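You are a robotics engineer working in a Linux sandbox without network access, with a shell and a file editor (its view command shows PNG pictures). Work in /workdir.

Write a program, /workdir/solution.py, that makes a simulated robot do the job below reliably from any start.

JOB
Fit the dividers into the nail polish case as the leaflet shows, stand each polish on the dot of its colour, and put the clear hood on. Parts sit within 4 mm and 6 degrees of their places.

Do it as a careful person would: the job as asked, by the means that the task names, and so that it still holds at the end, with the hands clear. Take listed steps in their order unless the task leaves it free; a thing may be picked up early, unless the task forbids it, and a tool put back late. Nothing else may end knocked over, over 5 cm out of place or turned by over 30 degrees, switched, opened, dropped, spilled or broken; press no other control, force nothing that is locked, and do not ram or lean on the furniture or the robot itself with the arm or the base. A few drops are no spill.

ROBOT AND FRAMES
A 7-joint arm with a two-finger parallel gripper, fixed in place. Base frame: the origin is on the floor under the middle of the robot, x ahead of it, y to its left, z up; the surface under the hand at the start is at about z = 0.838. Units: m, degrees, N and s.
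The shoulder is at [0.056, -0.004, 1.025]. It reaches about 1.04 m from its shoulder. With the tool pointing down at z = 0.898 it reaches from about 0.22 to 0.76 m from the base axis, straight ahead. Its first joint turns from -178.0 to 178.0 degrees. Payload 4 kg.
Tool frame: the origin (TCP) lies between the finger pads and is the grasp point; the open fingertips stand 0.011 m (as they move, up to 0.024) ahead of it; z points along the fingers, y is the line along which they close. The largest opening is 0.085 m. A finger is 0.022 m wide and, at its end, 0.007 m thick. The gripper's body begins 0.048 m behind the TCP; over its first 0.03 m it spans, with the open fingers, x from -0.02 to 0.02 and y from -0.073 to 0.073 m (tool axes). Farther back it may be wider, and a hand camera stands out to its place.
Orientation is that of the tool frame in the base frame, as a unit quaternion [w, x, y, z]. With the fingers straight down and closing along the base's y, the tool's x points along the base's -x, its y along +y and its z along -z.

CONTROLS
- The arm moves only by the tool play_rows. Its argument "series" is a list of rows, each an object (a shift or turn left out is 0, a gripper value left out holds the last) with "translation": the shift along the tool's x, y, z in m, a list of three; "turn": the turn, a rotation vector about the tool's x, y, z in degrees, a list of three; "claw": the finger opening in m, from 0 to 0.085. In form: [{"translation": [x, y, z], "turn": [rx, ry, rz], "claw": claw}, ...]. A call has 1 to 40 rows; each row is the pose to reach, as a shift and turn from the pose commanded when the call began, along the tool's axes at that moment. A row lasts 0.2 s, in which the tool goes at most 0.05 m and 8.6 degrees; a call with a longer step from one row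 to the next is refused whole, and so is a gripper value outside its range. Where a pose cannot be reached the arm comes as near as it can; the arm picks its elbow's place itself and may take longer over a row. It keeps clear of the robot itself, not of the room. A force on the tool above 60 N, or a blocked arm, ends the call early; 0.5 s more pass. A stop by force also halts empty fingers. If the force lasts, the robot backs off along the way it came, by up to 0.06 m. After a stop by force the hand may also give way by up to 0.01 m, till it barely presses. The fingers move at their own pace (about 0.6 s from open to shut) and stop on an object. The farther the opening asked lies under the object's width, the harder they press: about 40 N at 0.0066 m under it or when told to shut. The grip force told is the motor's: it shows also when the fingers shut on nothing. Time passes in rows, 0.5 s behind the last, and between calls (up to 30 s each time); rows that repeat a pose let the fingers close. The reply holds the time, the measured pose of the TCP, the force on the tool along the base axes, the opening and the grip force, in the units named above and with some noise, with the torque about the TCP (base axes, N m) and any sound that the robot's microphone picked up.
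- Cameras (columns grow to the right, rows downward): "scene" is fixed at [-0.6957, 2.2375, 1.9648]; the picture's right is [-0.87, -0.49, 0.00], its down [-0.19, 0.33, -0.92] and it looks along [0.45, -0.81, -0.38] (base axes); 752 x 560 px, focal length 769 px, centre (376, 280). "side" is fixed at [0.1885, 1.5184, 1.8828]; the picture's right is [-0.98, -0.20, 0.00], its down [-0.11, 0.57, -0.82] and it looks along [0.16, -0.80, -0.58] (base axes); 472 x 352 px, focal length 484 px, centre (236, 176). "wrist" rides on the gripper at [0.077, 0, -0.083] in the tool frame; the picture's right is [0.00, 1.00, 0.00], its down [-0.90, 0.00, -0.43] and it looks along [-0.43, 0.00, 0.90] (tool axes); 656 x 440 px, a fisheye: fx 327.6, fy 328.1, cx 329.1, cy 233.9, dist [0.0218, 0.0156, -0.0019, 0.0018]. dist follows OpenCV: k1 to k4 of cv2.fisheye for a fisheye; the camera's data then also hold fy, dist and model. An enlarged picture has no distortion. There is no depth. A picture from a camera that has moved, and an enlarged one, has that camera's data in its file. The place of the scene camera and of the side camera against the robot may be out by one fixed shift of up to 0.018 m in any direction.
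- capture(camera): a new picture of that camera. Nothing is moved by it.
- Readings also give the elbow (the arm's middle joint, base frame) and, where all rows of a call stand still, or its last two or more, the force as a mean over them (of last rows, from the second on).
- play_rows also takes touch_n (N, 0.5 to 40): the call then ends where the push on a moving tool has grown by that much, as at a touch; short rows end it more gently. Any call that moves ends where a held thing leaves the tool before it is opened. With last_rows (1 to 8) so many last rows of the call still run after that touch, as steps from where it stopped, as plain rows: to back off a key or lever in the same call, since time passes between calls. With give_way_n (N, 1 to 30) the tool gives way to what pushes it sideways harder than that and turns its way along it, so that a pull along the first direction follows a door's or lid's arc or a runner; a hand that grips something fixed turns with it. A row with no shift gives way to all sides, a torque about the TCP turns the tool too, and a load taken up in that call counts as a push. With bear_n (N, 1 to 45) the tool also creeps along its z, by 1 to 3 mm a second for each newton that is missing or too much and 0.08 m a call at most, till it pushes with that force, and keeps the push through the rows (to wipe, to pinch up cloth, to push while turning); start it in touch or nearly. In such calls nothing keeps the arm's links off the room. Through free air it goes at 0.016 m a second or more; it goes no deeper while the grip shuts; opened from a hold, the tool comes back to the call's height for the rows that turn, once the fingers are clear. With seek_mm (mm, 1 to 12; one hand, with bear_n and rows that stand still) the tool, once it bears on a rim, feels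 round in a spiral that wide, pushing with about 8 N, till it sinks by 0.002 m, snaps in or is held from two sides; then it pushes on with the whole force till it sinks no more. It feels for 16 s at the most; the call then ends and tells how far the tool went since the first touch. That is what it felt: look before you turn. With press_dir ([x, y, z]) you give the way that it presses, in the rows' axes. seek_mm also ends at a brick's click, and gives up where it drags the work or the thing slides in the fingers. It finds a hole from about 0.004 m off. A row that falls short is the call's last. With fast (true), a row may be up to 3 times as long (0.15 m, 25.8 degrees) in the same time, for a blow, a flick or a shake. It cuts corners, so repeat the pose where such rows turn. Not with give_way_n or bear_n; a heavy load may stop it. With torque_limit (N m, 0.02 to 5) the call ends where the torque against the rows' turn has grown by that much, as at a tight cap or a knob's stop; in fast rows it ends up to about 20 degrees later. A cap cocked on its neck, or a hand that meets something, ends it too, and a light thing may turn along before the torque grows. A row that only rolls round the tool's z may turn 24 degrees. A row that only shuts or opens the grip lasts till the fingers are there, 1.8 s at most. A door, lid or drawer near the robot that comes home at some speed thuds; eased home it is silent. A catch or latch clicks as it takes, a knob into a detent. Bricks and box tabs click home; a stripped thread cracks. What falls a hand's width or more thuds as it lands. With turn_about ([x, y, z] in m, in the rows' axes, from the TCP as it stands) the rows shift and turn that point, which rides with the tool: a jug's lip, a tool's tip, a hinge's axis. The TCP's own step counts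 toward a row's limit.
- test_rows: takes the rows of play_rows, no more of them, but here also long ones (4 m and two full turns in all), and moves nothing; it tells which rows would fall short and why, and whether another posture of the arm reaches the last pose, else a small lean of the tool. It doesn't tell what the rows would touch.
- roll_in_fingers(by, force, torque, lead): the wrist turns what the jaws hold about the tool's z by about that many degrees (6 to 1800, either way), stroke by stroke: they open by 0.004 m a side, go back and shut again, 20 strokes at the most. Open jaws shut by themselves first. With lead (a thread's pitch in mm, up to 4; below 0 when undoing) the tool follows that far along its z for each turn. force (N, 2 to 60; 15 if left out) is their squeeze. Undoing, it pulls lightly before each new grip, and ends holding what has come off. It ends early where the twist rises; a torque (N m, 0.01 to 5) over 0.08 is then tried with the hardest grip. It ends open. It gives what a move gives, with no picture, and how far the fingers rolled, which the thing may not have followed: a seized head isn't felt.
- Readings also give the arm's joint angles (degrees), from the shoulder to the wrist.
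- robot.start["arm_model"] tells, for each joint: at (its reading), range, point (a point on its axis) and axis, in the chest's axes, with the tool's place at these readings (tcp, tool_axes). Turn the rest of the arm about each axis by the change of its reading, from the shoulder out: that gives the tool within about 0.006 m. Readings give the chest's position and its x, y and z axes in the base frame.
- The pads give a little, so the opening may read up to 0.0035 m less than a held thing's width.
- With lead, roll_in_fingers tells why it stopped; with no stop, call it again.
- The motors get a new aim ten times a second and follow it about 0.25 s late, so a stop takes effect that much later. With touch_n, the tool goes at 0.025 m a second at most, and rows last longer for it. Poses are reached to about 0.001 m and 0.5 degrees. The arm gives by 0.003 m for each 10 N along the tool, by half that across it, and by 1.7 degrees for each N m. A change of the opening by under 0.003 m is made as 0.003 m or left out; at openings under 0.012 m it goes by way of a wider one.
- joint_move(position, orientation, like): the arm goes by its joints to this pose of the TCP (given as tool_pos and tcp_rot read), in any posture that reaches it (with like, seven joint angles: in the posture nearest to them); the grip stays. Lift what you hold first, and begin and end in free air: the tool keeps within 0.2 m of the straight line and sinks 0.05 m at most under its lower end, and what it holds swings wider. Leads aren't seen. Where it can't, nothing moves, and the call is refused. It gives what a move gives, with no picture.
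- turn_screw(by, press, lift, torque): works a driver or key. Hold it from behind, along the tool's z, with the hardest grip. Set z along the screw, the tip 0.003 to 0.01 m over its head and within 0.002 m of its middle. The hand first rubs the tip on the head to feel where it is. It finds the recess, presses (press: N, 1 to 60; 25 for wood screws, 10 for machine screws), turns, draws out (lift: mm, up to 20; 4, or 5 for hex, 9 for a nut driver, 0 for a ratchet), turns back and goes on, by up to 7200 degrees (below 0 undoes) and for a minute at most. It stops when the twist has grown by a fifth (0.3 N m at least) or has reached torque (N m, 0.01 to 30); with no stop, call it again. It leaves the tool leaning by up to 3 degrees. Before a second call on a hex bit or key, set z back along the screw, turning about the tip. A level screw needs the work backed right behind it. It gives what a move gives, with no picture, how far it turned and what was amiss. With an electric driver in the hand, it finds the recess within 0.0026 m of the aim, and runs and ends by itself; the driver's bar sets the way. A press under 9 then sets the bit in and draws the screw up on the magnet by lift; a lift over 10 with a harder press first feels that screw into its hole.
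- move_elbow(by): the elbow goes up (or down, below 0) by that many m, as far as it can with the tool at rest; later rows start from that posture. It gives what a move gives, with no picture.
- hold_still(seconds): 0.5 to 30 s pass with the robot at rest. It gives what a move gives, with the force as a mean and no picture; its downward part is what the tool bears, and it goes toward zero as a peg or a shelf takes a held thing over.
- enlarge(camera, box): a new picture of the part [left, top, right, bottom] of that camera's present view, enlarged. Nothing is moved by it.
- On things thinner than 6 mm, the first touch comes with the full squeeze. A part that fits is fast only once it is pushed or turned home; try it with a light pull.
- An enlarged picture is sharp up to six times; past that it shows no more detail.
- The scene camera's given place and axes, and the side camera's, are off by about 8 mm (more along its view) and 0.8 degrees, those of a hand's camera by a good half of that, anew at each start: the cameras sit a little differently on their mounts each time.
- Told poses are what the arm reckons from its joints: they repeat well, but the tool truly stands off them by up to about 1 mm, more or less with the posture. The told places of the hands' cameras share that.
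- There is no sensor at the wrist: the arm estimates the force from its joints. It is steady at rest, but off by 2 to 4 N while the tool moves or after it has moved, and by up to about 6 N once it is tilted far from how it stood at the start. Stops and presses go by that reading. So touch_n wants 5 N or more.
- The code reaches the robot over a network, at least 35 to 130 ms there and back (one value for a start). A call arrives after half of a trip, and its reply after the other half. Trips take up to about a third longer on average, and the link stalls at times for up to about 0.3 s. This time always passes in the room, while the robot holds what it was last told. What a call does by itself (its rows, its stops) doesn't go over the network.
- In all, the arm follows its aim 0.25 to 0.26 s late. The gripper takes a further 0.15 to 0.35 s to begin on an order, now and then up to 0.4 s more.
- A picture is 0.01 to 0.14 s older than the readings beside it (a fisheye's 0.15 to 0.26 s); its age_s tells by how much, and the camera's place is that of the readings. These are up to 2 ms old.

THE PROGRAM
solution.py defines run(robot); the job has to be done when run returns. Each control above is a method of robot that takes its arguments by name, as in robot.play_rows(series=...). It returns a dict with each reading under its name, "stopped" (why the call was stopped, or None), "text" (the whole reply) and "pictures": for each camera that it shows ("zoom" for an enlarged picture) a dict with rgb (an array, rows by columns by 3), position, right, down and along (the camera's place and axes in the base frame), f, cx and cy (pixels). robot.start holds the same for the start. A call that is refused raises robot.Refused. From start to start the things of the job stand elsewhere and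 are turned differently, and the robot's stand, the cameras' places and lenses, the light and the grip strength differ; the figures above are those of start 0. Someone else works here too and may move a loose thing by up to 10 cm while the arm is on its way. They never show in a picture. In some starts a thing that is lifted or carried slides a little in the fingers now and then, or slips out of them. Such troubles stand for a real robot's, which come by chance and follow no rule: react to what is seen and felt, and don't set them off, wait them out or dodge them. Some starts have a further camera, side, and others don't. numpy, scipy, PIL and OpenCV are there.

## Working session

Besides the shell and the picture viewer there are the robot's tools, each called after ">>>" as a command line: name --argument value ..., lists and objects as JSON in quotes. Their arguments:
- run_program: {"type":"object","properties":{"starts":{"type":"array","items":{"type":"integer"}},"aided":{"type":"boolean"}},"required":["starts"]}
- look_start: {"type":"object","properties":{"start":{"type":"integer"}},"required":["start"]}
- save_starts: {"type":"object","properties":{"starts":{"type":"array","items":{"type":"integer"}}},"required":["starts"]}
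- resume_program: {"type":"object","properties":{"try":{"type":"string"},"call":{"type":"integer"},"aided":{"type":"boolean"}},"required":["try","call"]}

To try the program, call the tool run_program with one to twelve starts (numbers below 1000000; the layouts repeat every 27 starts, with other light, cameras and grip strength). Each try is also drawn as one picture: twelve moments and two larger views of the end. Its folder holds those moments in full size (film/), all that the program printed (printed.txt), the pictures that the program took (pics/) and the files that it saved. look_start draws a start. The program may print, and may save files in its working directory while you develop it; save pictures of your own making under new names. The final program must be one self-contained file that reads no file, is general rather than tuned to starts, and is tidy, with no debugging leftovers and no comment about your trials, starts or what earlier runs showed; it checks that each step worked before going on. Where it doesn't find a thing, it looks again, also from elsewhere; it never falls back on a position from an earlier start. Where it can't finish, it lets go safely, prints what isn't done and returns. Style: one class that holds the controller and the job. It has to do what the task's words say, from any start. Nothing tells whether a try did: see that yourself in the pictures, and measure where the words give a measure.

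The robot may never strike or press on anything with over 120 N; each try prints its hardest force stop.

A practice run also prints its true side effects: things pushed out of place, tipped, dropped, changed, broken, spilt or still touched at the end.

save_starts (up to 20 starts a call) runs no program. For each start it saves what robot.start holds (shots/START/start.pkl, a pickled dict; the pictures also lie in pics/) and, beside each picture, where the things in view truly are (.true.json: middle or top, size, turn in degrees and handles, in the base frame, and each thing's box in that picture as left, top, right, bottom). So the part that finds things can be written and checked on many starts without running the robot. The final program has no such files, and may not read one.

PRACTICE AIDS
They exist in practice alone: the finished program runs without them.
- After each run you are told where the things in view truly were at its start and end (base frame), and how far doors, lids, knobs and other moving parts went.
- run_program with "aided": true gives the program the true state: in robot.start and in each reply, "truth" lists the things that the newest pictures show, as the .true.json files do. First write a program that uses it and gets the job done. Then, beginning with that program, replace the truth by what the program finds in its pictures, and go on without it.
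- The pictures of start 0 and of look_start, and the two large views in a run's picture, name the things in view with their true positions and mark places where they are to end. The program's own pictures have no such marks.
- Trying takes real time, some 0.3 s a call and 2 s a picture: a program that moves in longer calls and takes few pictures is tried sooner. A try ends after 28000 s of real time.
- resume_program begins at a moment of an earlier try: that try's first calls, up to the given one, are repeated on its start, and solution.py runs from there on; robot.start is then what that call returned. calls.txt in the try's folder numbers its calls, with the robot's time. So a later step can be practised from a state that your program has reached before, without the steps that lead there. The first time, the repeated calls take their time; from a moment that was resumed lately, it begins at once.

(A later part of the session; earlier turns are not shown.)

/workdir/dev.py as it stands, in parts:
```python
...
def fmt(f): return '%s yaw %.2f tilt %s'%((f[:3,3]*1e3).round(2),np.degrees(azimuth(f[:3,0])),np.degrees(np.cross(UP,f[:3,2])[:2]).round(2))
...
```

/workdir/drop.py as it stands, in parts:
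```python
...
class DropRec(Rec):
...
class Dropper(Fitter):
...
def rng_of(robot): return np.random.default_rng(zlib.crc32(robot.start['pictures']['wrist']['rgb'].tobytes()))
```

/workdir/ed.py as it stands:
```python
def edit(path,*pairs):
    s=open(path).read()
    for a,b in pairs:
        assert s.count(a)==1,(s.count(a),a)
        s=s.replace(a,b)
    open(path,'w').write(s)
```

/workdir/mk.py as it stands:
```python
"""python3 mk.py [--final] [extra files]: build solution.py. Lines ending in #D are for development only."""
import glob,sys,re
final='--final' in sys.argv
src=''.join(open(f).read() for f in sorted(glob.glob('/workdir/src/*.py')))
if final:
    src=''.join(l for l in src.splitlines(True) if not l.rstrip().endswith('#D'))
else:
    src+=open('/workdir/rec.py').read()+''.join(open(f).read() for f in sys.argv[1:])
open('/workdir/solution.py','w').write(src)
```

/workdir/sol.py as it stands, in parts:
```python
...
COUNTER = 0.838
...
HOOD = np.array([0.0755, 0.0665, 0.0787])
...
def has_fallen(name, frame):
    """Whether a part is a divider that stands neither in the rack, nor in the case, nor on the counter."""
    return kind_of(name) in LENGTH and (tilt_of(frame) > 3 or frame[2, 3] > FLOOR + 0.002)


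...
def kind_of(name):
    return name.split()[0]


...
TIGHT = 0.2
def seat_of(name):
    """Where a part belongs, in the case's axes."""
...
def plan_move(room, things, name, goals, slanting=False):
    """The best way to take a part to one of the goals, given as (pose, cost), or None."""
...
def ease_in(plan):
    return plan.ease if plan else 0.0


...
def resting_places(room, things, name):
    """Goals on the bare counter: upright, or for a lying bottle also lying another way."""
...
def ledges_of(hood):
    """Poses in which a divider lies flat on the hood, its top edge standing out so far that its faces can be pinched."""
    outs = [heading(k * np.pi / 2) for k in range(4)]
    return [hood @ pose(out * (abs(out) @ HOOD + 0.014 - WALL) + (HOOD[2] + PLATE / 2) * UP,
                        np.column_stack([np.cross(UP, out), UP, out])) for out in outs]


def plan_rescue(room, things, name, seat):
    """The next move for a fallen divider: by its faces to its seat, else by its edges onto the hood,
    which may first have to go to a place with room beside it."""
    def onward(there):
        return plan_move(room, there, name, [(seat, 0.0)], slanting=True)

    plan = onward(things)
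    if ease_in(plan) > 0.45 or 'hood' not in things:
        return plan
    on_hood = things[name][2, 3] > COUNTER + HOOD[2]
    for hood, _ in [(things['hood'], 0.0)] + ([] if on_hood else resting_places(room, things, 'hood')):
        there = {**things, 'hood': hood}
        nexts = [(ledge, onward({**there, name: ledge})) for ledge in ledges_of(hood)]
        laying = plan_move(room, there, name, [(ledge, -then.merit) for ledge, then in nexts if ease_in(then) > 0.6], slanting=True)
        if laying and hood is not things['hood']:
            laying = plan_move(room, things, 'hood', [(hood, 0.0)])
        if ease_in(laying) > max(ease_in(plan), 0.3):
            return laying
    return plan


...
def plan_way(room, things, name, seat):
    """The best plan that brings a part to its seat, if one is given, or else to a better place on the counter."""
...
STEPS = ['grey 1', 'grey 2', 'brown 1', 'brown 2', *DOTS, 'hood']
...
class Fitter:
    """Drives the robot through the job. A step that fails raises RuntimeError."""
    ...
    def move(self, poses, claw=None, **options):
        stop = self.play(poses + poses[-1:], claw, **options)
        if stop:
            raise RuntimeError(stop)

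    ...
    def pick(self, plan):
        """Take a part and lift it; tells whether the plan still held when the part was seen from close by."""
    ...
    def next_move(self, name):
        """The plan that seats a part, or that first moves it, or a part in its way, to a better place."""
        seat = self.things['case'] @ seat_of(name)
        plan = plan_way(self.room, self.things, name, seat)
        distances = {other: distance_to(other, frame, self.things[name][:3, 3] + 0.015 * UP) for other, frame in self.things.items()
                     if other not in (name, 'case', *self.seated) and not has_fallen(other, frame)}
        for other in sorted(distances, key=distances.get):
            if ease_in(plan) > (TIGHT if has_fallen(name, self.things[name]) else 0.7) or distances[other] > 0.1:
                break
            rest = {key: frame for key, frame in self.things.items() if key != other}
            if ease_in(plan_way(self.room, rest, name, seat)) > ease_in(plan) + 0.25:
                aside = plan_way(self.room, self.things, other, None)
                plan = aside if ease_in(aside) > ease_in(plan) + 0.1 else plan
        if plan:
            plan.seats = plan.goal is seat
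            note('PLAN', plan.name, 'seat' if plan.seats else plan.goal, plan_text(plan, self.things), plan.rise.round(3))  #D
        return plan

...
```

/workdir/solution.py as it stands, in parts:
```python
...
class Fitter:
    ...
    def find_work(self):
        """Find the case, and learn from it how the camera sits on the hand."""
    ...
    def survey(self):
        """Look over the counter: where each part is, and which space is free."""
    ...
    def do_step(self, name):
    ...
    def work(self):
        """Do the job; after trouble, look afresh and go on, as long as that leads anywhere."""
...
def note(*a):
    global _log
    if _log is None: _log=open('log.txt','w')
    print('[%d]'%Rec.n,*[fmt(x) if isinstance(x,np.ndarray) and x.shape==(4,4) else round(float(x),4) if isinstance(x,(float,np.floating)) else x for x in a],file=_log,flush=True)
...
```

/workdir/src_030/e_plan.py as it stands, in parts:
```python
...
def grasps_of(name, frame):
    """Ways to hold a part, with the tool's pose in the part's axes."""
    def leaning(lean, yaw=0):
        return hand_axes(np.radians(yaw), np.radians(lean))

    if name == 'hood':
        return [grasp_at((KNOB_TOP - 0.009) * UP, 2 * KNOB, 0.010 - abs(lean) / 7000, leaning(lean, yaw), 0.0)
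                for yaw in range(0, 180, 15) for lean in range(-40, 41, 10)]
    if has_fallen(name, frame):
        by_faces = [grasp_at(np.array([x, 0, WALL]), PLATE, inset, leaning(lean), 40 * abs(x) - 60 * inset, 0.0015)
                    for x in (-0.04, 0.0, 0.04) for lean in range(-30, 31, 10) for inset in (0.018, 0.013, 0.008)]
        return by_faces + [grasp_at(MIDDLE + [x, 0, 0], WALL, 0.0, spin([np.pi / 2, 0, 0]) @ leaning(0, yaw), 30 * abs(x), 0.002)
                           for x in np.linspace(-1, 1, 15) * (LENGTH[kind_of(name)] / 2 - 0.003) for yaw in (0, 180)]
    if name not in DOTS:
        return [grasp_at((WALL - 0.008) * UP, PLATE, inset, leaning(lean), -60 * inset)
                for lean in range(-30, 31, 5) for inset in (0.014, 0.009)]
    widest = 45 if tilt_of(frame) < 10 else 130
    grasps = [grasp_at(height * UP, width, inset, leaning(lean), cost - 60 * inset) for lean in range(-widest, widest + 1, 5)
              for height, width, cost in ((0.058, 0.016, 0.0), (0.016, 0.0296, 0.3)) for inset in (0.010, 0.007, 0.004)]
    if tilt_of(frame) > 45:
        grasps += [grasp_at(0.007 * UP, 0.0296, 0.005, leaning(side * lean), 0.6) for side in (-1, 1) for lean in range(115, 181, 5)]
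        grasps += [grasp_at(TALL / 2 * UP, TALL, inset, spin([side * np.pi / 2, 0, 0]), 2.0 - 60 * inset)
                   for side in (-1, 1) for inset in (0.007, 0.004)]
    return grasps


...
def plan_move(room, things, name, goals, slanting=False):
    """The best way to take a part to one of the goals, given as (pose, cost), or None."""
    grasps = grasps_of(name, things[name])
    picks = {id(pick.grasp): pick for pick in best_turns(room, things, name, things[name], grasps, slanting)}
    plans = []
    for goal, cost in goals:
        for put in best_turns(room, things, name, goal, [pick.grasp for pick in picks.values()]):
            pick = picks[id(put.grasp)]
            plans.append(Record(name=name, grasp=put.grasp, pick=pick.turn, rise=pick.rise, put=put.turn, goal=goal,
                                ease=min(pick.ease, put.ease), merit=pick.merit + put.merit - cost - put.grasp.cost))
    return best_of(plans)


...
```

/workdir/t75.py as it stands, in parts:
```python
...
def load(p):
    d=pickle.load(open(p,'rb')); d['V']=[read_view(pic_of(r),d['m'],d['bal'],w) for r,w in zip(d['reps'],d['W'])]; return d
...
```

```bash
cd /workdir && export OMP_NUM_THREADS=1 && cat > e1.py <<'E'
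from ed import edit
edit('src/e_plan.py',('''    plan = onward(things)
    if ease_in(plan) > 0.45 or 'hood' not in things:
        return plan
    on_hood = things[name][2, 3] > COUNTER + HOOD[2]
    for hood, _ in [(things['hood'], 0.0)] + ([] if on_hood else resting_places(room, things, 'hood')):
        there = {**things, 'hood': hood}
        nexts = [(ledge, onward({**there, name: ledge})) for ledge in ledges_of(hood)]
        laying = plan_move(room, there, name, [(ledge, -then.merit) for ledge, then in nexts if ease_in(then) > 0.6], slanting=True)
        if laying and hood is not things['hood']:
            laying = plan_move(room, things, 'hood', [(hood, 0.0)])
        if ease_in(laying) > max(ease_in(plan), 0.3):
            return laying
    return plan
''','''    def laying(hood, least):
        there = {**things, 'hood': hood}
        nexts = [(ledge, onward({**there, name: ledge})) for ledge in ledges_of(hood)]
        return plan_move(room, there, name, [(ledge, -then.merit) for ledge, then in nexts if ease_in(then) > least], slanting=True)

    plan = onward(things)
    if ease_in(plan) > 0.45 or 'hood' not in things:
        return plan
    plan = max(plan, laying(things['hood'], 0.55), key=ease_in)
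    if ease_in(plan) > 0.45 or things[name][2, 3] > COUNTER + HOOD[2]:
        return plan
    for hood, _ in resting_places(room, things, 'hood'):
        if np.linalg.norm((hood - things['hood'])[:3, 3]) > 0.02 and ease_in(laying(hood, 0.65)) > ease_in(plan) + 0.22:
            return plan_move(room, things, 'hood', [(hood, 0.0)]) or plan
    return plan
'''))
edit('src/f_robot.py',('''        """The plan that seats a part, or that first moves it, or a part in its way, to a better place."""
        seat = self.things['case'] @ seat_of(name)
        plan = plan_way(self.room, self.things, name, seat)
''','''        """The plan that seats a part, or that first moves it, or a part in its way, to a better place.
        Of two like dividers, either may go in first."""
        seats = {other: self.things['case'] @ seat_of(other) for other in STEPS if kind_of(other) == kind_of(name)}
        plan = plan_way(self.room, self.things, name, seats[name])
'''),
('''            if ease_in(plan) > (TIGHT if has_fallen(name, self.things[name]) else 0.7) or distances[other] > 0.1:
                break
''','''            if ease_in(plan) > (TIGHT if has_fallen(name, self.things[name]) and other not in seats else 0.7) or distances[other] > 0.1:
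                continue
'''),
('''            if ease_in(plan_way(self.room, rest, name, seat)) > ease_in(plan) + 0.25:
                aside = plan_way(self.room, self.things, other, None)
''','''            if ease_in(plan_way(self.room, rest, name, seats[name])) > ease_in(plan) + 0.25:
                aside = plan_way(self.room, self.things, other, seats.get(other))
'''),
('''plan.seats = plan.goal is seat
''','''plan.seats = plan.goal is seats.get(plan.name)
'''))
E
python3 e1.py; cat > t89.py <<'E'
from dev import *
import sol
sol.note=lambda *a:print(*[fmt(x) if isinstance(x,np.ndarray) and x.shape==(4,4) else x for x in a]); sol.plan_text=plan_text
room,th,row,m,bal,n=pickle.load(open('runs/030_start189/room.pk','rb'))
F=Fitter.__new__(Fitter); F.room,F.things,F.seated=room,th,{}
t=time.time(); F.next_move('grey 1'); print(time.time()-t)
th['grey 2']=th['case']@seat_of('grey 2'); F.seated={'grey 2':seat_of('grey 2')}
t=time.time(); F.next_move('grey 1'); print(time.time()-t)
E
python3 t89.py; cat drop.py x3.py x4.py; grep -h -B12 LOST runs/0{18,20,27,30}*/log.txt | grep -E 'LOST' | cut -c1-100
```

```text
PLAN grey 1 [ 365.64 -226.07  918.7 ] yaw 170.71 tilt [-56.54   9.25] m19.6 e0.25 w34 lean 2>0 q7 18>-155 [0.    0.003 0.12 ]
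8.35468602180481
PLAN grey 1 [ 365.64 -226.07  918.7 ] yaw 170.71 tilt [-56.54   9.25] m28.8 e0.34 w34 lean 2>0 q7 18>-155 [0.    0.003 0.12 ]
4.32588005065918


import zlib
class DropRec(Rec):
    fuse=None
    def play_rows(s,**kw):
        rows=kw['series']; hit=s.fuse is not None and s.fuse<len(rows)
        if hit:
            rows=[dict(r) for r in rows[:s.fuse+4]]
            for r in rows[s.fuse:]: r['claw']=min(.085,s.width+.012)
            kw={**kw,'series':rows}; s.fuse=None
        elif s.fuse is not None: s.fuse-=len(rows)
        rep=s.r.play_rows(**kw); Rec.n+=1; s.save('play_rows',kw,rep)
        return {**rep,'grip_width':0.0} if hit else rep
class Dropper(Fitter):
    drops={}
    def set_fingers(self,opening):
        Fitter.set_fingers(self,opening)
        n=getattr(self,'picking',None)
        if n in self.drops and opening<self.pw:
            self.robot.fuse=self.drops.pop(n); self.robot.width=self.pw; note('FUSE',n,self.robot.fuse)
    def pick(self,plan):
        self.picking,self.pw=plan.name,plan.grasp.width
        try: return Fitter.pick(self,plan)
        finally: self.picking=None
def rng_of(robot): return np.random.default_rng(zlib.crc32(robot.start['pictures']['wrist']['rgb'].tobytes()))
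class Short(Dropper):
    def assemble(self):
        if self.row is None: self.find_work()
        self.survey()
        for name in STEPS[:4]: self.do_step(name)
def run(robot):
    np.set_printoptions(suppress=True,linewidth=200)
    rng=rng_of(robot); F=Short(DropRec(robot))
    F.drops={STEPS[k]:int(rng.integers(4,26)) for k in (rng.integers(0,2),rng.integers(2,4))}
    F.work()
class Late(Dropper):
    hood_fuse=None
    def pick(self,plan):
        if plan.name=='hood' and plan.seats and self.hood_fuse is not None:
            self.drops['hood'],self.hood_fuse=self.hood_fuse,None
        return Dropper.pick(self,plan)
def run(robot):
    np.set_printoptions(suppress=True,linewidth=200)
    rng=rng_of(robot); F=Late(DropRec(robot))
    names=list(rng.choice(list(DOTS),1,replace=False))
    F.drops={str(n):int(rng.integers(10,34)) for n in names}; F.hood_fuse=int(rng.integers(14,28))
    F.drops[STEPS[rng.integers(0,4)]]=int(rng.integers(4,26))
    F.work()
[156] LOST teal [ 367.8  580.1 1007.7] yaw 180.0 tilt [-0.   9.8] stopped in row 6: the held thing l
[137] LOST brown 2 [558.4 -21.6 960.3] yaw 0.2 tilt [ 0.3 -0.1] stopped in row 9: the held thing lef
[125] LOST hood [693.3 135.7 975.1] yaw -1.6 tilt [0.1 9.9] stopped in row 6: the held thing left th
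[333] LOST hood [ 616.8   91.6 1067.2] yaw 15.1 tilt [0.2 0. ] stopped in row 6: the held thing left
[69] LOST grey 1 [513.7 307.3 957.7] yaw 41.3 tilt [-0.9 -0.9] stopped in row 5: the held thing left
[392] LOST hood [503.3  10.4 966.9] yaw 26.3 tilt [-0.2 -0.2] stopped in row 6: the held thing left 
[232] LOST white [575.6 376.7 993.1] yaw -75.1 tilt [-18.9  -5. ] stopped in row 5: the held thing l
[273] LOST yellow [419.2 108.9 973.6] yaw -37.6 tilt [-6.5 21.9] stopped in row 9: the held thing le
[343] LOST hood [ 366.3 -447.1 1067.6] yaw -42.3 tilt [0.1 0.1] stopped in row 4: the held thing lef
[134] LOST hood [529.   18.8 973. ] yaw 13.7 tilt [-0.2 -0.5] stopped in row 10: the held thing left
[72] LOST grey 1 [ 551.4 -232.9  957.3] yaw -6.3 tilt [-0.1  0. ] stopped in row 5: the held thing l
[170] LOST hood [ 357.4 -256.6 1010. ] yaw -35.6 tilt [0.1 0.2] stopped in row 4: the held thing lef
```

```bash
cd /workdir && cat > t90.py <<'E'
import glob,re,collections,numpy as np
H=collections.defaultdict(list)
for f in sorted(glob.glob('runs/0[23]*/log.txt')):
    name=None; last=None
    for l in open(f):
        m=re.search(r'in hand (\w+)',l)
        if m: name=m.group(1)
        m=re.search(r'lowered (\S+)',l)
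        if m: last=float(m.group(1)); H['all',name if name in('grey','brown','hood') else 'bottle'].append(last)
        m=re.search(r'SEAT (\w+)(?: \d)? (\S+)',l)
        if m and last is not None:
            k=m.group(1); H['seat',k if k in('grey','brown','hood') else 'bottle'].append(last)
            if abs(last)>0.004: print(f[5:18],k,last,m.group(2))
            last=None
for k,v in H.items():
    print(k,len(v),dict(sorted(collections.Counter((np.round(np.array(v)*500)*2).astype(int).tolist()).items())))
E
python3 t90.py
```

```text
020_start105/ green 0.0103 1.9528
020_start114/ green -0.0054 1.5672
020_start96/l blue 0.0043 0.851
025_start156/ brown 0.0071 0.4826
027_start180/ grey 0.0049 0.1232
030_start182/ grey 0.0113 4.9454
030_start182/ grey -0.0046 0.4037
('all', 'grey') 115 {-4: 1, -2: 6, 0: 92, 2: 5, 4: 6, 12: 1, 16: 2, 18: 2}
('seat', 'grey') 106 {-4: 1, -2: 6, 0: 92, 2: 5, 4: 1, 12: 1}
('all', 'brown') 141 {-2: 15, 0: 69, 2: 12, 4: 4, 6: 1, 8: 5, 10: 1, 14: 4, 16: 4, 18: 3, 24: 1, 30: 12, 32: 4, 34: 5, 40: 1}
('seat', 'brown') 98 {-2: 15, 0: 69, 2: 11, 4: 2, 8: 1}
('all', 'hood') 129 {-2: 3, 0: 52, 2: 63, 32: 1, 34: 10}
('all', 'bottle') 379 {-6: 1, -4: 3, -2: 16, 0: 307, 2: 36, 4: 3, 10: 1, 12: 3, 14: 2, 16: 3, 34: 4}
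('seat', 'bottle') 349 {-6: 1, -2: 14, 0: 296, 2: 35, 4: 2, 10: 1}
('seat', 'hood') 30 {-2: 1, 0: 19, 2: 10}
```

```bash
cd /workdir && export OMP_NUM_THREADS=1 && cat > e1.py <<'E'
from ed import edit
edit('src/e_plan.py',('''        return plan_move(room, there, name, [(ledge, -then.merit) for ledge, then in nexts if ease_in(then) > least], slanting=True)

    plan = onward(things)
    if ease_in(plan) > 0.45 or 'hood' not in things:
''','''        move = plan_move(room, there, name, [(ledge, -then.merit) for ledge, then in nexts if ease_in(then) > least], slanting=True)
        return move and Record(**{**vars(move), 'ease': move.pick_ease})

    plan = onward(things)
    if ease_in(plan) > 0.35 or 'hood' not in things:
'''),
('''    if ease_in(plan) > 0.45 or things[name][2, 3]''','''    if ease_in(plan) > 0.35 or things[name][2, 3]'''),
('''put=put.turn, goal=goal,
''','''put=put.turn, goal=goal, pick_ease=pick.ease,
'''))
E
python3 e1.py; python3 t89.py; for f in runs/0{27,30}*/log.txt; do awk -v f=${f:5:12} '/in hand/{n=$4" "$5} /lowered/{if($3>0.004)print f,$1,n,$3}' $f; done
```

```text
PLAN grey 1 [ 365.64 -226.07  918.7 ] yaw 170.71 tilt [-56.54   9.25] m19.6 e0.25 w34 lean 2>0 q7 18>-155 [0.    0.003 0.12 ]
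5.948199033737183
PLAN grey 1 [ 365.64 -226.07  918.7 ] yaw 170.71 tilt [-56.54   9.25] m28.8 e3.00 w34 lean 2>0 q7 18>-155 [0.    0.003 0.12 ]
1.5323529243469238
027_start172 [117] brown 1 0.0317
027_start172 [158] brown 2 0.0305
027_start173 [145] brown 2 0.0302
027_start177 [142] brown 2 0.0303
027_start179 [146] brown 2 0.0303
027_start180 [70] grey 1 0.0049
030_start182 [590] grey 2 0.0151
030_start182 [597] grey 2 0.0173
030_start182 [604] grey 2 0.0159
030_start182 [611] grey 2 0.0188
030_start182 [618] grey 2 0.0113
030_start183 [155] brown 2 0.0293
030_start186 [111] brown 1 0.03
```

```bash
cd /workdir && export OMP_NUM_THREADS=1 && cat > e1.py <<'E'
from ed import edit
edit('src/e_plan.py',('''for lean in range(-30, 31, 5) for inset in (0.014, 0.009)]''','''for lean in range(-30, 31, 5) for inset in (0.014, 0.009, 0.004)]'''))
E
python3 e1.py; python3 t89.py; cat > x5.py <<'E'
class Short(Dropper):
    def assemble(self):
        if self.row is None: self.find_work(); note('BALANCE',1/self.balance)
        if self.balance.min()<1/215:
            self.drops={}; return Dropper.assemble(self)
        self.survey()
        for name in STEPS[:4]: self.do_step(name)
def run(robot):
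    np.set_printoptions(suppress=True,linewidth=200)
    rng=rng_of(robot); F=Short(DropRec(robot))
    F.drops={STEPS[k]:int(rng.integers(7,14)) for k in rng.permutation(4)[:3]}
    F.work()
E
python3 mk.py drop.py x5.py && python3 -c "import solution" && cp solution.py v/sol_031.py; cat t34.py
```

```text
PLAN grey 2 seat m21.1 e0.84 w4 lean 1>0 q7 21>-80 [0.    0.    0.075]
5.976485729217529
PLAN grey 1 [ 365.64 -226.07  918.7 ] yaw 170.71 tilt [-56.54   9.25] m28.8 e3.00 w34 lean 2>0 q7 18>-155 [0.    0.003 0.12 ]
1.5150513648986816
from dev import *
import builtins
def ptext(p,th):
    t=th[p.name]@p.pick@p.grasp.tool; g=p.goal@p.put@p.grasp.tool
    ti=lambda t:np.degrees(np.arccos(min(1,-t[2,2])))
    return ("SLANT " if abs(p.rise[:2]).sum()>1e-4 else "")+'e%.2f w%d lean %d>%d q7 %d>%d'%(p.ease,p.grasp.width*1e3,round(ti(t)),round(ti(g)),joints_for(t)[6],joints_for(g)[6])
sol.note=lambda *a:None; sol.plan_text=ptext
def dry(i,room,th,row,verbose=False):
    F=Fitter.__new__(Fitter); F.room,F.things,F.row,F.seated,F.held=room,dict(th),row,{},None
    cur=eye_pose(level(carry(row,np.array([-.42,.07,0])),1.27),0,30); out=[]
    for name in STEPS:
        for k in range(5):
            if name not in F.things: out.append(name+' MISSING'); break
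            try: p=F.next_move(name)
            except RuntimeError as e: out.append(name+' NO PLAN'); del F.things[name]; break
            r=rise_of(p.name)*UP; a=shifted(F.things[p.name]@p.pick@p.grasp.tool,p.rise); b=shifted(p.goal@p.put@p.grasp.tool,r)
            e1,_=plan_route(room,F.things,cur,a,hand_balls(p.grasp.width+.04))
            txt=ptext(p,F.things); tilt=tilt_of(F.things[p.name])
            del F.things[p.name]
            c=thing_balls(p.name); balls=np.vstack([hand_balls(p.grasp.width),np.column_stack([carry(np.linalg.inv(p.grasp.tool),c[:,:3]),c[:,3]])])
            e2,_=plan_route(room,F.things,a,b,balls); cur=b; F.things[p.name]=p.goal
            if verbose or p.ease<.9 or min(e1,e2)<.6 or (not p.seats and p.name!='hood'):
                out.append('%s(t%d)%s %s routes %.2f %.2f'%(p.name,tilt,'' if p.seats else '>aside t%d'%tilt_of(p.goal),txt,e1,e2))
            if p.seats: F.seated[name]=seat_of(name); break
        else: out.append(name+' LOOPS')
    print(i,' | '.join(out),flush=True)
if __name__=='__main__':
    for i in sys.argv[1:]:
        if '_' in i: J=job(i); dry(i,J.room,J.th,J.row)
        else:
            d=pickle.load(open(f'v/room{i}.pk','rb')); dry(i,*d[:3])
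```

>>> run_program --starts '[182,111,190,191,192,193,194,195]' --aided true

```text
start 182: the program ran to its end; ended at 1190 s after 654 calls; force stops 0; side effects: none; picture: runs/034_start182/film.png
truly, at the start (base frame, m): nail polish case middle [0.443, 0.382, 0.861], turned -41.0 degrees; long grey divider middle [0.556, 0.269, 0.863], turned 49.0 degrees; short brown divider middle [0.614, 0.219, 0.863], turned 49.0 degrees; long grey divider middle [0.585, 0.244, 0.863], turned 49.0 degrees; short brown divider middle [0.643, 0.194, 0.863], turned 49.0 degrees; blue nail polish middle [0.14, 0.611, 0.882], turned -43.0 degrees; yellow nail polish middle [0.25, 0.59, 0.882], turned 81.0 degrees; pink nail polish middle [0.408, 0.544, 0.882], turned 143.0 degrees; teal nail polish middle [0.272, 0.489, 0.882], turned -43.0 degrees; red nail polish middle [0.323, 0.632, 0.882], turned 99.0 degrees; white nail polish middle [0.175, 0.575, 0.882], turned 120.0 degrees; purple nail polish middle [0.347, 0.574, 0.882], turned 125.0 degrees; orange nail polish middle [0.321, 0.44, 0.882], turned 108.0 degrees; green nail polish middle [0.315, 0.528, 0.882], turned 121.0 degrees; clear hood middle [0.718, 0.129, 0.898], turned -41.0 degrees; polish board middle [0.268, 0.572, 0.842], turned -43.0 degrees
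truly, at the end (base frame, m): nail polish case middle [0.443, 0.382, 0.861], turned -41.0 degrees; long grey divider middle [0.457, 0.397, 0.867], turned -42.0 degrees; short brown divider middle [0.461, 0.366, 0.867], turned 49.0 degrees; long grey divider middle [0.43, 0.367, 0.867], turned -42.0 degrees; short brown divider middle [0.426, 0.397, 0.867], turned 49.0 degrees; blue nail polish middle [0.468, 0.412, 0.886], turned 81.0 degrees; yellow nail polish middle [0.452, 0.321, 0.886], turned 40.0 degrees; pink nail polish middle [0.409, 0.413, 0.886], turned 56.0 degrees; teal nail polish middle [0.504, 0.381, 0.886], turned -99.0 degrees; red nail polish middle [0.323, 0.632, 0.882], turned 99.0 degrees; white nail polish middle [0.443, 0.383, 0.886], turned 93.0 degrees; purple nail polish middle [0.435, 0.443, 0.886], turned 68.0 degrees; orange nail polish middle [0.321, 0.44, 0.882], turned 108.0 degrees; green nail polish middle [0.477, 0.351, 0.886], turned 94.0 degrees; clear hood middle [0.287, 0.277, 0.89], turned -42.0 degrees; divider board middle [0.659, 0.18, 0.848], turned -41.0 degrees
truly, parts that move: wax warmer dial turns from 0 (shut) to 180 (open) degrees: 0 at the start, 0 to 0 on the way, 0 at the end; straightener jaw turns from 0 (shut) to 8 (open) degrees: 8 at the start, 8 to 8 on the way, 8 at the end; steamer nozzle turns from 0 (shut) to 30 (open) degrees: -0 at the start, -0 to -0 on the way, -0 at the end; make-up mirror head turns from 0 (shut) to 25 (open) degrees: 0 at the start, 0 to 0 on the way, 0 at the end
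Trouble: the orange part is not in sight
Trouble: the orange part is not in sight
Trouble: the orange part is not in sight
Trouble: the orange part is not in sight
Trouble: the orange part is not in sight
Not done: orange, red, hood

start 111: the program ran to its end; ended at 807 s after 395 calls; force stops 0; side effects: none; picture: runs/034_start111/film.png
truly, at the start (base frame, m): nail polish case middle [0.367, 0.434, 0.861], turned -43.0 degrees; long grey divider middle [0.437, 0.309, 0.863], turned 50.0 degrees; short brown divider middle [0.496, 0.261, 0.863], turned 50.0 degrees; long grey divider middle [0.466, 0.285, 0.863], turned 50.0 degrees; short brown divider middle [0.525, 0.237, 0.863], turned 50.0 degrees; blue nail polish middle [0.068, 0.683, 0.882], turned 59.0 degrees; yellow nail polish middle [0.153, 0.494, 0.852], turned 137.0 degrees; pink nail polish middle [0.129, 0.76, 0.882], turned 47.0 degrees; teal nail polish middle [0.355, 0.598, 0.882], turned 67.0 degrees; red nail polish middle [0.26, 0.496, 0.882], turned 137.0 degrees; white nail polish middle [0.202, 0.641, 0.882], turned 35.0 degrees; purple nail polish middle [0.151, 0.703, 0.882], turned 165.0 degrees; orange nail polish middle [0.235, 0.688, 0.882], turned 56.0 degrees; green nail polish middle [0.312, 0.637, 0.882], turned 6.0 degrees; clear hood middle [0.602, 0.173, 0.898], turned -40.0 degrees; divider board middle [0.542, 0.223, 0.848], turned -40.0 degrees
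truly, at the end (base frame, m): nail polish case middle [0.367, 0.434, 0.861], turned -43.0 degrees; long grey divider middle [0.381, 0.449, 0.867], turned 137.0 degrees; short brown divider middle [0.384, 0.419, 0.867], turned 47.0 degrees; long grey divider middle [0.353, 0.42, 0.867], turned 137.0 degrees; short brown divider middle [0.351, 0.451, 0.867], turned 47.0 degrees; blue nail polish middle [0.395, 0.463, 0.886], turned 45.0 degrees; yellow nail polish middle [0.194, 0.503, 0.854], turned 140.0 degrees; pink nail polish middle [0.333, 0.466, 0.886], turned -131.0 degrees; red nail polish middle [0.26, 0.496, 0.882], turned 136.0 degrees; white nail polish middle [0.367, 0.436, 0.886], turned 6.0 degrees; purple nail polish middle [0.36, 0.495, 0.886], turned 151.0 degrees; orange nail polish middle [0.235, 0.688, 0.882], turned 56.0 degrees; green nail polish middle [0.4, 0.404, 0.886], turned -53.0 degrees; clear hood middle [0.604, 0.373, 0.89], turned 139.0 degrees; polish board middle [0.212, 0.644, 0.842], turned -45.0 degrees; wax warmer dial middle [0.321, 0.689, 0.878], turned to 0.0 degrees (shut 0.0, open 180.0)
truly, parts that move: wax warmer dial turns from 0 (shut) to 180 (open) degrees: 0 at the start, 0 to 0 on the way, 0 at the end; straightener jaw turns from 0 (shut) to 8 (open) degrees: 8 at the start, 8 to 8 on the way, 8 at the end; steamer nozzle turns from 0 (shut) to 30 (open) degrees: -0 at the start, -0 to -0 on the way, -0 at the end; make-up mirror head turns from 0 (shut) to 25 (open) degrees: 0 at the start, 0 to 0 on the way, 0 at the end; hair straightener switch slides from 0 (shut) to 10 (open) mm: 0 at the start, 0 to 0 on the way, 0 at the end
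Trouble: there is no clear way
Trouble: there is no clear way
Trouble: there is no place for the yellow part
Trouble: there is no place for the yellow part
Trouble: there is no place for the yellow part
Not done: yellow, orange, red, hood

start 190: the program ran to its end; ended at 824 s after 412 calls; force stops 0; side effects: none; picture: runs/034_start190/film.png
truly, at the start (base frame, m): nail polish case middle [0.402, 0.385, 0.861], turned -36.0 degrees; long grey divider middle [0.518, 0.3, 0.863], turned 45.0 degrees; short brown divider middle [0.571, 0.246, 0.863], turned 45.0 degrees; long grey divider middle [0.545, 0.273, 0.863], turned 45.0 degrees; short brown divider middle [0.598, 0.219, 0.863], turned 45.0 degrees; blue nail polish middle [0.238, 0.625, 0.882], turned -142.0 degrees; yellow nail polish middle [0.192, 0.456, 0.852], turned 133.0 degrees; pink nail polish middle [0.155, 0.486, 0.852], turned 134.0 degrees; teal nail polish middle [0.389, 0.557, 0.882], turned -97.0 degrees; red nail polish middle [0.291, 0.45, 0.882], turned -134.0 degrees; white nail polish middle [0.166, 0.696, 0.882], turned -45.0 degrees; purple nail polish middle [0.305, 0.617, 0.882], turned -120.0 degrees; orange nail polish middle [0.26, 0.574, 0.882], turned 138.0 degrees; green nail polish middle [0.252, 0.686, 0.882], turned 67.0 degrees; clear hood middle [0.669, 0.148, 0.898], turned -45.0 degrees; polish board middle [0.247, 0.608, 0.842], turned -45.0 degrees
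truly, at the end (base frame, m): nail polish case middle [0.402, 0.385, 0.861], turned -36.0 degrees; long grey divider middle [0.414, 0.401, 0.867], turned -36.0 degrees; short brown divider middle [0.421, 0.371, 0.867], turned 54.0 degrees; long grey divider middle [0.39, 0.369, 0.867], turned -36.0 degrees; short brown divider middle [0.383, 0.398, 0.867], turned -126.0 degrees; blue nail polish middle [0.238, 0.625, 0.882], turned -142.0 degrees; yellow nail polish middle [0.192, 0.456, 0.852], turned 133.0 degrees; pink nail polish middle [0.155, 0.486, 0.852], turned 134.0 degrees; teal nail polish middle [0.389, 0.557, 0.882], turned -97.0 degrees; red nail polish middle [0.291, 0.45, 0.882], turned -134.0 degrees; white nail polish middle [0.166, 0.696, 0.882], turned -45.0 degrees; purple nail polish middle [0.305, 0.617, 0.882], turned -120.0 degrees; orange nail polish middle [0.26, 0.574, 0.882], turned 138.0 degrees; green nail polish middle [0.252, 0.686, 0.882], turned 67.0 degrees; clear hood middle [0.561, -0.032, 0.89], turned -45.0 degrees; wax warmer dial middle [0.357, 0.654, 0.878], turned to 0.0 degrees (shut 0.0, open 180.0)
truly, parts that move: wax warmer dial turns from 0 (shut) to 180 (open) degrees: 0 at the start, 0 to 0 on the way, 0 at the end; straightener jaw turns from 0 (shut) to 8 (open) degrees: 8 at the start, 8 to 8 on the way, 8 at the end; steamer nozzle turns from 0 (shut) to 30 (open) degrees: -0 at the start, -0 to -0 on the way, -0 at the end; make-up mirror head turns from 0 (shut) to 25 (open) degrees: 0 at the start, 0 to 0 on the way, 0 at the end
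Trouble: the grey 2 part slipped out of the fingers
Trouble: the brown 1 part slipped out of the fingers
Trouble: the brown 2 part slipped out of the fingers
The case is assembled.

start 191: the program ran to its end; ended at 800 s after 405 calls; force stops 0; side effects: none; picture: runs/034_start191/film.png
truly, at the start (base frame, m): nail polish case middle [0.477, 0.418, 0.861], turned -45.0 degrees; long grey divider middle [0.594, 0.332, 0.863], turned 40.0 degrees; short brown divider middle [0.643, 0.274, 0.863], turned 40.0 degrees; long grey divider middle [0.618, 0.303, 0.863], turned 40.0 degrees; short brown divider middle [0.668, 0.245, 0.863], turned 40.0 degrees; blue nail polish middle [0.193, 0.669, 0.882], turned -81.0 degrees; yellow nail polish middle [0.256, 0.64, 0.882], turned 117.0 degrees; pink nail polish middle [0.355, 0.687, 0.882], turned -10.0 degrees; teal nail polish middle [0.429, 0.576, 0.882], turned -133.0 degrees; red nail polish middle [0.362, 0.482, 0.882], turned -45.0 degrees; white nail polish middle [0.288, 0.546, 0.882], turned 95.0 degrees; purple nail polish middle [0.387, 0.622, 0.882], turned 116.0 degrees; orange nail polish middle [0.377, 0.555, 0.882], turned -32.0 degrees; green nail polish middle [0.236, 0.728, 0.882], turned 61.0 degrees; clear hood middle [0.732, 0.169, 0.898], turned -50.0 degrees; polish board middle [0.318, 0.608, 0.842], turned -45.0 degrees
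truly, at the end (base frame, m): nail polish case middle [0.477, 0.418, 0.861], turned -45.0 degrees; long grey divider middle [0.492, 0.432, 0.867], turned -45.0 degrees; short brown divider middle [0.647, 0.276, 0.863], turned 39.0 degrees; long grey divider middle [0.689, 0.38, 0.851], turned 31.0 degrees; short brown divider middle [0.671, 0.246, 0.863], turned 39.0 degrees; blue nail polish middle [0.193, 0.669, 0.882], turned -81.0 degrees; yellow nail polish middle [0.256, 0.64, 0.882], turned 117.0 degrees; pink nail polish middle [0.355, 0.687, 0.882], turned -10.0 degrees; teal nail polish middle [0.429, 0.576, 0.882], turned -133.0 degrees; red nail polish middle [0.362, 0.482, 0.882], turned -45.0 degrees; white nail polish middle [0.288, 0.546, 0.882], turned 95.0 degrees; purple nail polish middle [0.387, 0.622, 0.882], turned 116.0 degrees; orange nail polish middle [0.377, 0.555, 0.882], turned -32.0 degrees; green nail polish middle [0.236, 0.728, 0.882], turned 61.0 degrees; clear hood middle [0.734, 0.169, 0.898], turned -51.0 degrees; perfume bottle middle [0.812, 0.551, 1.288], turned -43.0 degrees
truly, parts that move: wax warmer dial turns from 0 (shut) to 180 (open) degrees: 0 at the start, 0 to 0 on the way, 0 at the end; straightener jaw turns from 0 (shut) to 8 (open) degrees: 8 at the start, 8 to 8 on the way, 8 at the end; steamer nozzle turns from 0 (shut) to 30 (open) degrees: -0 at the start, -0 to -0 on the way, -0 at the end; make-up mirror head turns from 0 (shut) to 25 (open) degrees: 0 at the start, 0 to 0 on the way, 0 at the end; hair straightener switch slides from 0 (shut) to 10 (open) mm: 0 at the start, 0 to 0 on the way, 0 at the end
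Trouble: the grey 1 part slipped out of the fingers
Trouble: the grey 2 part slipped out of the fingers
Trouble: the fingers cannot get at the grey 2 part
Trouble: the fingers cannot get at the grey 2 part
Trouble: the fingers cannot get at the grey 2 part
Trouble: the fingers cannot get at the grey 2 part
Not done: grey 2, brown 1, brown 2, teal, blue, purple, green, white, pink, yellow, orange, red, hood

start 192: the program ran to its end; ended at 1140 s after 762 calls; force stops 0; side effects: none; picture: runs/034_start192/film.png
truly, at the start (base frame, m): nail polish case middle [0.367, 0.434, 0.861], turned -43.0 degrees; long grey divider middle [0.437, 0.309, 0.863], turned 50.0 degrees; short brown divider middle [0.496, 0.261, 0.863], turned 50.0 degrees; long grey divider middle [0.466, 0.285, 0.863], turned 50.0 degrees; short brown divider middle [0.525, 0.237, 0.863], turned 50.0 degrees; blue nail polish middle [0.068, 0.683, 0.882], turned 59.0 degrees; yellow nail polish middle [0.153, 0.494, 0.852], turned 137.0 degrees; pink nail polish middle [0.129, 0.76, 0.882], turned 47.0 degrees; teal nail polish middle [0.355, 0.598, 0.882], turned 67.0 degrees; red nail polish middle [0.26, 0.496, 0.882], turned 137.0 degrees; white nail polish middle [0.202, 0.641, 0.882], turned 35.0 degrees; purple nail polish middle [0.151, 0.703, 0.882], turned 165.0 degrees; orange nail polish middle [0.235, 0.688, 0.882], turned 56.0 degrees; green nail polish middle [0.312, 0.637, 0.882], turned 6.0 degrees; clear hood middle [0.602, 0.173, 0.898], turned -40.0 degrees; divider board middle [0.542, 0.223, 0.848], turned -40.0 degrees
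truly, at the end (base frame, m): nail polish case middle [0.367, 0.433, 0.861], turned -43.0 degrees; long grey divider middle [0.382, 0.458, 0.87], turned 145.0 degrees; short brown divider middle [0.428, 0.069, 0.855], turned 53.0 degrees; long grey divider middle [0.353, 0.419, 0.867], turned 137.0 degrees; short brown divider middle [0.528, 0.234, 0.863], turned 50.0 degrees; blue nail polish middle [0.068, 0.683, 0.882], turned 59.0 degrees; yellow nail polish middle [0.153, 0.494, 0.852], turned 137.0 degrees; pink nail polish middle [0.129, 0.76, 0.882], turned 47.0 degrees; teal nail polish middle [0.355, 0.598, 0.882], turned 67.0 degrees; red nail polish middle [0.26, 0.496, 0.882], turned 137.0 degrees; white nail polish middle [0.202, 0.641, 0.882], turned 35.0 degrees; purple nail polish middle [0.151, 0.703, 0.882], turned 165.0 degrees; orange nail polish middle [0.235, 0.688, 0.882], turned 56.0 degrees; green nail polish middle [0.312, 0.637, 0.882], turned 6.0 degrees; clear hood middle [0.605, 0.171, 0.898], turned -40.0 degrees; divider board middle [0.545, 0.22, 0.848], turned -40.0 degrees
truly, parts that move: wax warmer dial turns from 0 (shut) to 180 (open) degrees: 0 at the start, 0 to 0 on the way, 0 at the end; straightener jaw turns from 0 (shut) to 8 (open) degrees: 8 at the start, 8 to 8 on the way, 8 at the end; steamer nozzle turns from 0 (shut) to 30 (open) degrees: -0 at the start, -0 to -0 on the way, -0 at the end; make-up mirror head turns from 0 (shut) to 25 (open) degrees: 0 at the start, 0 to 0 on the way, 0 at the end
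Trouble: the grey 1 part slipped out of the fingers
Trouble: the brown 1 part slipped out of the fingers
Trouble: the brown 1 part does not go in
Trouble: the brown 1 part does not go in
Trouble: the brown 1 part does not go in
Trouble: the brown 1 part does not go in
Not done: brown 1, brown 2, teal, blue, purple, green, white, pink, yellow, orange, red, hood

start 193: the program ran to its end; ended at 568 s after 323 calls; force stops 0; side effects: none; picture: runs/034_start193/film.png
truly, at the start (base frame, m): nail polish case middle [0.453, 0.339, 0.861], turned -51.0 degrees; long grey divider middle [0.607, 0.292, 0.863], turned 46.0 degrees; short brown divider middle [0.662, 0.239, 0.863], turned 46.0 degrees; long grey divider middle [0.634, 0.265, 0.863], turned 46.0 degrees; short brown divider middle [0.689, 0.212, 0.863], turned 46.0 degrees; blue nail polish middle [0.215, 0.564, 0.882], turned -151.0 degrees; yellow nail polish middle [0.313, 0.602, 0.882], turned 39.0 degrees; pink nail polish middle [0.429, 0.543, 0.882], turned -154.0 degrees; teal nail polish middle [0.37, 0.58, 0.882], turned 106.0 degrees; red nail polish middle [0.303, 0.527, 0.882], turned 120.0 degrees; white nail polish middle [0.21, 0.7, 0.882], turned 66.0 degrees; purple nail polish middle [0.274, 0.48, 0.882], turned -94.0 degrees; orange nail polish middle [0.401, 0.491, 0.882], turned -11.0 degrees; green nail polish middle [0.323, 0.75, 0.852], turned 139.0 degrees; clear hood middle [0.761, 0.143, 0.898], turned -44.0 degrees
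truly, at the end (base frame, m): nail polish case middle [0.453, 0.339, 0.861], turned -51.0 degrees; long grey divider middle [0.468, 0.351, 0.867], turned 129.0 degrees; short brown divider middle [0.467, 0.32, 0.867], turned 39.0 degrees; long grey divider middle [0.437, 0.326, 0.867], turned 129.0 degrees; short brown divider middle [0.439, 0.357, 0.867], turned 39.0 degrees; blue nail polish middle [0.215, 0.564, 0.882], turned -151.0 degrees; yellow nail polish middle [0.313, 0.602, 0.882], turned 39.0 degrees; pink nail polish middle [0.429, 0.543, 0.882], turned -154.0 degrees; teal nail polish middle [0.37, 0.58, 0.882], turned 106.0 degrees; red nail polish middle [0.303, 0.527, 0.882], turned 120.0 degrees; white nail polish middle [0.21, 0.7, 0.882], turned 66.0 degrees; purple nail polish middle [0.274, 0.48, 0.882], turned -94.0 degrees; orange nail polish middle [0.401, 0.491, 0.882], turned -11.0 degrees; green nail polish middle [0.323, 0.75, 0.852], turned 139.0 degrees; clear hood middle [0.571, 0.014, 0.89], turned -44.0 degrees; straightener jaw middle [0.651, 0.48, 0.886], turned to 8.0 degrees (shut 0.0, open 8.0)
truly, parts that move: wax warmer dial turns from 0 (shut) to 180 (open) degrees: 0 at the start, 0 to 0 on the way, 0 at the end; straightener jaw turns from 0 (shut) to 8 (open) degrees: 8 at the start, 8 to 8 on the way, 8 at the end; steamer nozzle turns from 0 (shut) to 30 (open) degrees: -0 at the start, -0 to -0 on the way, -0 at the end; make-up mirror head turns from 0 (shut) to 25 (open) degrees: 0 at the start, 0 to 0 on the way, 0 at the end
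Trouble: the grey 1 part slipped out of the fingers
Trouble: the grey 2 part slipped out of the fingers
Trouble: the brown 2 part slipped out of the fingers
The case is assembled.

start 194: the program ran to its end; ended at 646 s after 352 calls; force stops 0; side effects: none; picture: runs/034_start194/film.png
truly, at the start (base frame, m): nail polish case middle [0.55, 0.05, 0.861], turned -90.0 degrees; long grey divider middle [0.505, -0.096, 0.863], turned 11.0 degrees; short brown divider middle [0.519, -0.17, 0.863], turned 11.0 degrees; long grey divider middle [0.512, -0.133, 0.863], turned 11.0 degrees; short brown divider middle [0.526, -0.208, 0.863], turned 11.0 degrees; blue nail polish middle [0.422, 0.44, 0.852], turned 90.0 degrees; yellow nail polish middle [0.405, 0.374, 0.852], turned -89.0 degrees; pink nail polish middle [0.628, 0.448, 0.882], turned -125.0 degrees; teal nail polish middle [0.628, 0.38, 0.882], turned -166.0 degrees; red nail polish middle [0.507, 0.229, 0.882], turned -19.0 degrees; white nail polish middle [0.591, 0.165, 0.882], turned 119.0 degrees; purple nail polish middle [0.515, 0.315, 0.882], turned 55.0 degrees; orange nail polish middle [0.629, 0.232, 0.882], turned 126.0 degrees; green nail polish middle [0.612, 0.321, 0.882], turned -18.0 degrees; clear hood middle [0.544, -0.306, 0.898], turned -79.0 degrees; divider board middle [0.53, -0.229, 0.848], turned -79.0 degrees
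truly, at the end (base frame, m): nail polish case middle [0.55, 0.05, 0.861], turned -90.0 degrees; long grey divider middle [0.57, 0.05, 0.867], turned 90.0 degrees; short brown divider middle [0.55, 0.027, 0.867], turned 0.0 degrees; long grey divider middle [0.53, 0.05, 0.867], turned -90.0 degrees; short brown divider middle [0.551, 0.073, 0.867], turned 0.0 degrees; blue nail polish middle [0.422, 0.44, 0.852], turned 90.0 degrees; yellow nail polish middle [0.405, 0.374, 0.852], turned -89.0 degrees; pink nail polish middle [0.628, 0.448, 0.882], turned -125.0 degrees; teal nail polish middle [0.628, 0.38, 0.882], turned -166.0 degrees; red nail polish middle [0.507, 0.229, 0.882], turned -19.0 degrees; white nail polish middle [0.591, 0.165, 0.882], turned 119.0 degrees; purple nail polish middle [0.515, 0.315, 0.882], turned 55.0 degrees; orange nail polish middle [0.629, 0.232, 0.882], turned 126.0 degrees; green nail polish middle [0.612, 0.321, 0.882], turned -18.0 degrees; clear hood middle [0.335, -0.334, 0.89], turned -80.0 degrees; straightener jaw middle [0.75, -0.021, 0.886], turned to 8.0 degrees (shut 0.0, open 8.0)
truly, parts that move: wax warmer dial turns from 0 (shut) to 180 (open) degrees: 0 at the start, 0 to 0 on the way, 0 at the end; straightener jaw turns from 0 (shut) to 8 (open) degrees: 8 at the start, 8 to 8 on the way, 8 at the end; steamer nozzle turns from 0 (shut) to 30 (open) degrees: -0 at the start, -0 to -0 on the way, -0 at the end; make-up mirror head turns from 0 (shut) to 25 (open) degrees: 0 at the start, 0 to 0 on the way, 0 at the end; hair straightener switch slides from 0 (shut) to 10 (open) mm: 0 at the start, 0 to 0 on the way, 0 at the end
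Trouble: the grey 1 part slipped out of the fingers
Trouble: the grey 2 part slipped out of the fingers
Trouble: the brown 2 part slipped out of the fingers
The case is assembled.

start 195: the program ran to its end; ended at 650 s after 353 calls; force stops 0; side effects: none; picture: runs/034_start195/film.png
truly, at the start (base frame, m): nail polish case middle [0.467, 0.401, 0.861], turned -45.0 degrees; long grey divider middle [0.548, 0.279, 0.863], turned 48.0 degrees; short brown divider middle [0.604, 0.228, 0.863], turned 48.0 degrees; long grey divider middle [0.576, 0.254, 0.863], turned 48.0 degrees; short brown divider middle [0.632, 0.203, 0.863], turned 48.0 degrees; blue nail polish middle [0.337, 0.676, 0.882], turned 118.0 degrees; yellow nail polish middle [0.372, 0.478, 0.882], turned 109.0 degrees; pink nail polish middle [0.253, 0.744, 0.882], turned 112.0 degrees; teal nail polish middle [0.199, 0.634, 0.882], turned 107.0 degrees; red nail polish middle [0.346, 0.551, 0.882], turned -138.0 degrees; white nail polish middle [0.228, 0.583, 0.882], turned -146.0 degrees; purple nail polish middle [0.292, 0.635, 0.882], turned -94.0 degrees; orange nail polish middle [0.432, 0.562, 0.882], turned -111.0 degrees; green nail polish middle [0.378, 0.641, 0.882], turned 41.0 degrees; clear hood middle [0.706, 0.135, 0.898], turned -42.0 degrees; polish board middle [0.308, 0.605, 0.842], turned -48.0 degrees
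truly, at the end (base frame, m): nail polish case middle [0.467, 0.401, 0.861], turned -45.0 degrees; long grey divider middle [0.481, 0.415, 0.867], turned -45.0 degrees; short brown divider middle [0.484, 0.385, 0.867], turned 45.0 degrees; long grey divider middle [0.453, 0.387, 0.867], turned -45.0 degrees; short brown divider middle [0.451, 0.418, 0.867], turned -135.0 degrees; blue nail polish middle [0.337, 0.676, 0.882], turned 118.0 degrees; yellow nail polish middle [0.372, 0.478, 0.882], turned 109.0 degrees; pink nail polish middle [0.253, 0.744, 0.882], turned 112.0 degrees; teal nail polish middle [0.199, 0.634, 0.882], turned 107.0 degrees; red nail polish middle [0.346, 0.551, 0.882], turned -138.0 degrees; white nail polish middle [0.228, 0.583, 0.882], turned -146.0 degrees; purple nail polish middle [0.292, 0.635, 0.882], turned -94.0 degrees; orange nail polish middle [0.432, 0.562, 0.882], turned -111.0 degrees; green nail polish middle [0.378, 0.641, 0.882], turned 41.0 degrees; clear hood middle [0.568, 0.007, 0.89], turned -42.0 degrees; wax warmer dial middle [0.427, 0.654, 0.878], turned to 0.0 degrees (shut 0.0, open 180.0)
truly, parts that move: wax warmer dial turns from 0 (shut) to 180 (open) degrees: 0 at the start, 0 to 0 on the way, 0 at the end; straightener jaw turns from 0 (shut) to 8 (open) degrees: 8 at the start, 8 to 8 on the way, 8 at the end; steamer nozzle turns from 0 (shut) to 30 (open) degrees: -0 at the start, -0 to -0 on the way, -0 at the end; make-up mirror head turns from 0 (shut) to 25 (open) degrees: 0 at the start, 0 to 0 on the way, 0 at the end
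Trouble: the grey 1 part slipped out of the fingers
Trouble: the brown 1 part slipped out of the fingers
Trouble: the brown 2 part slipped out of the fingers
The case is assembled.
```

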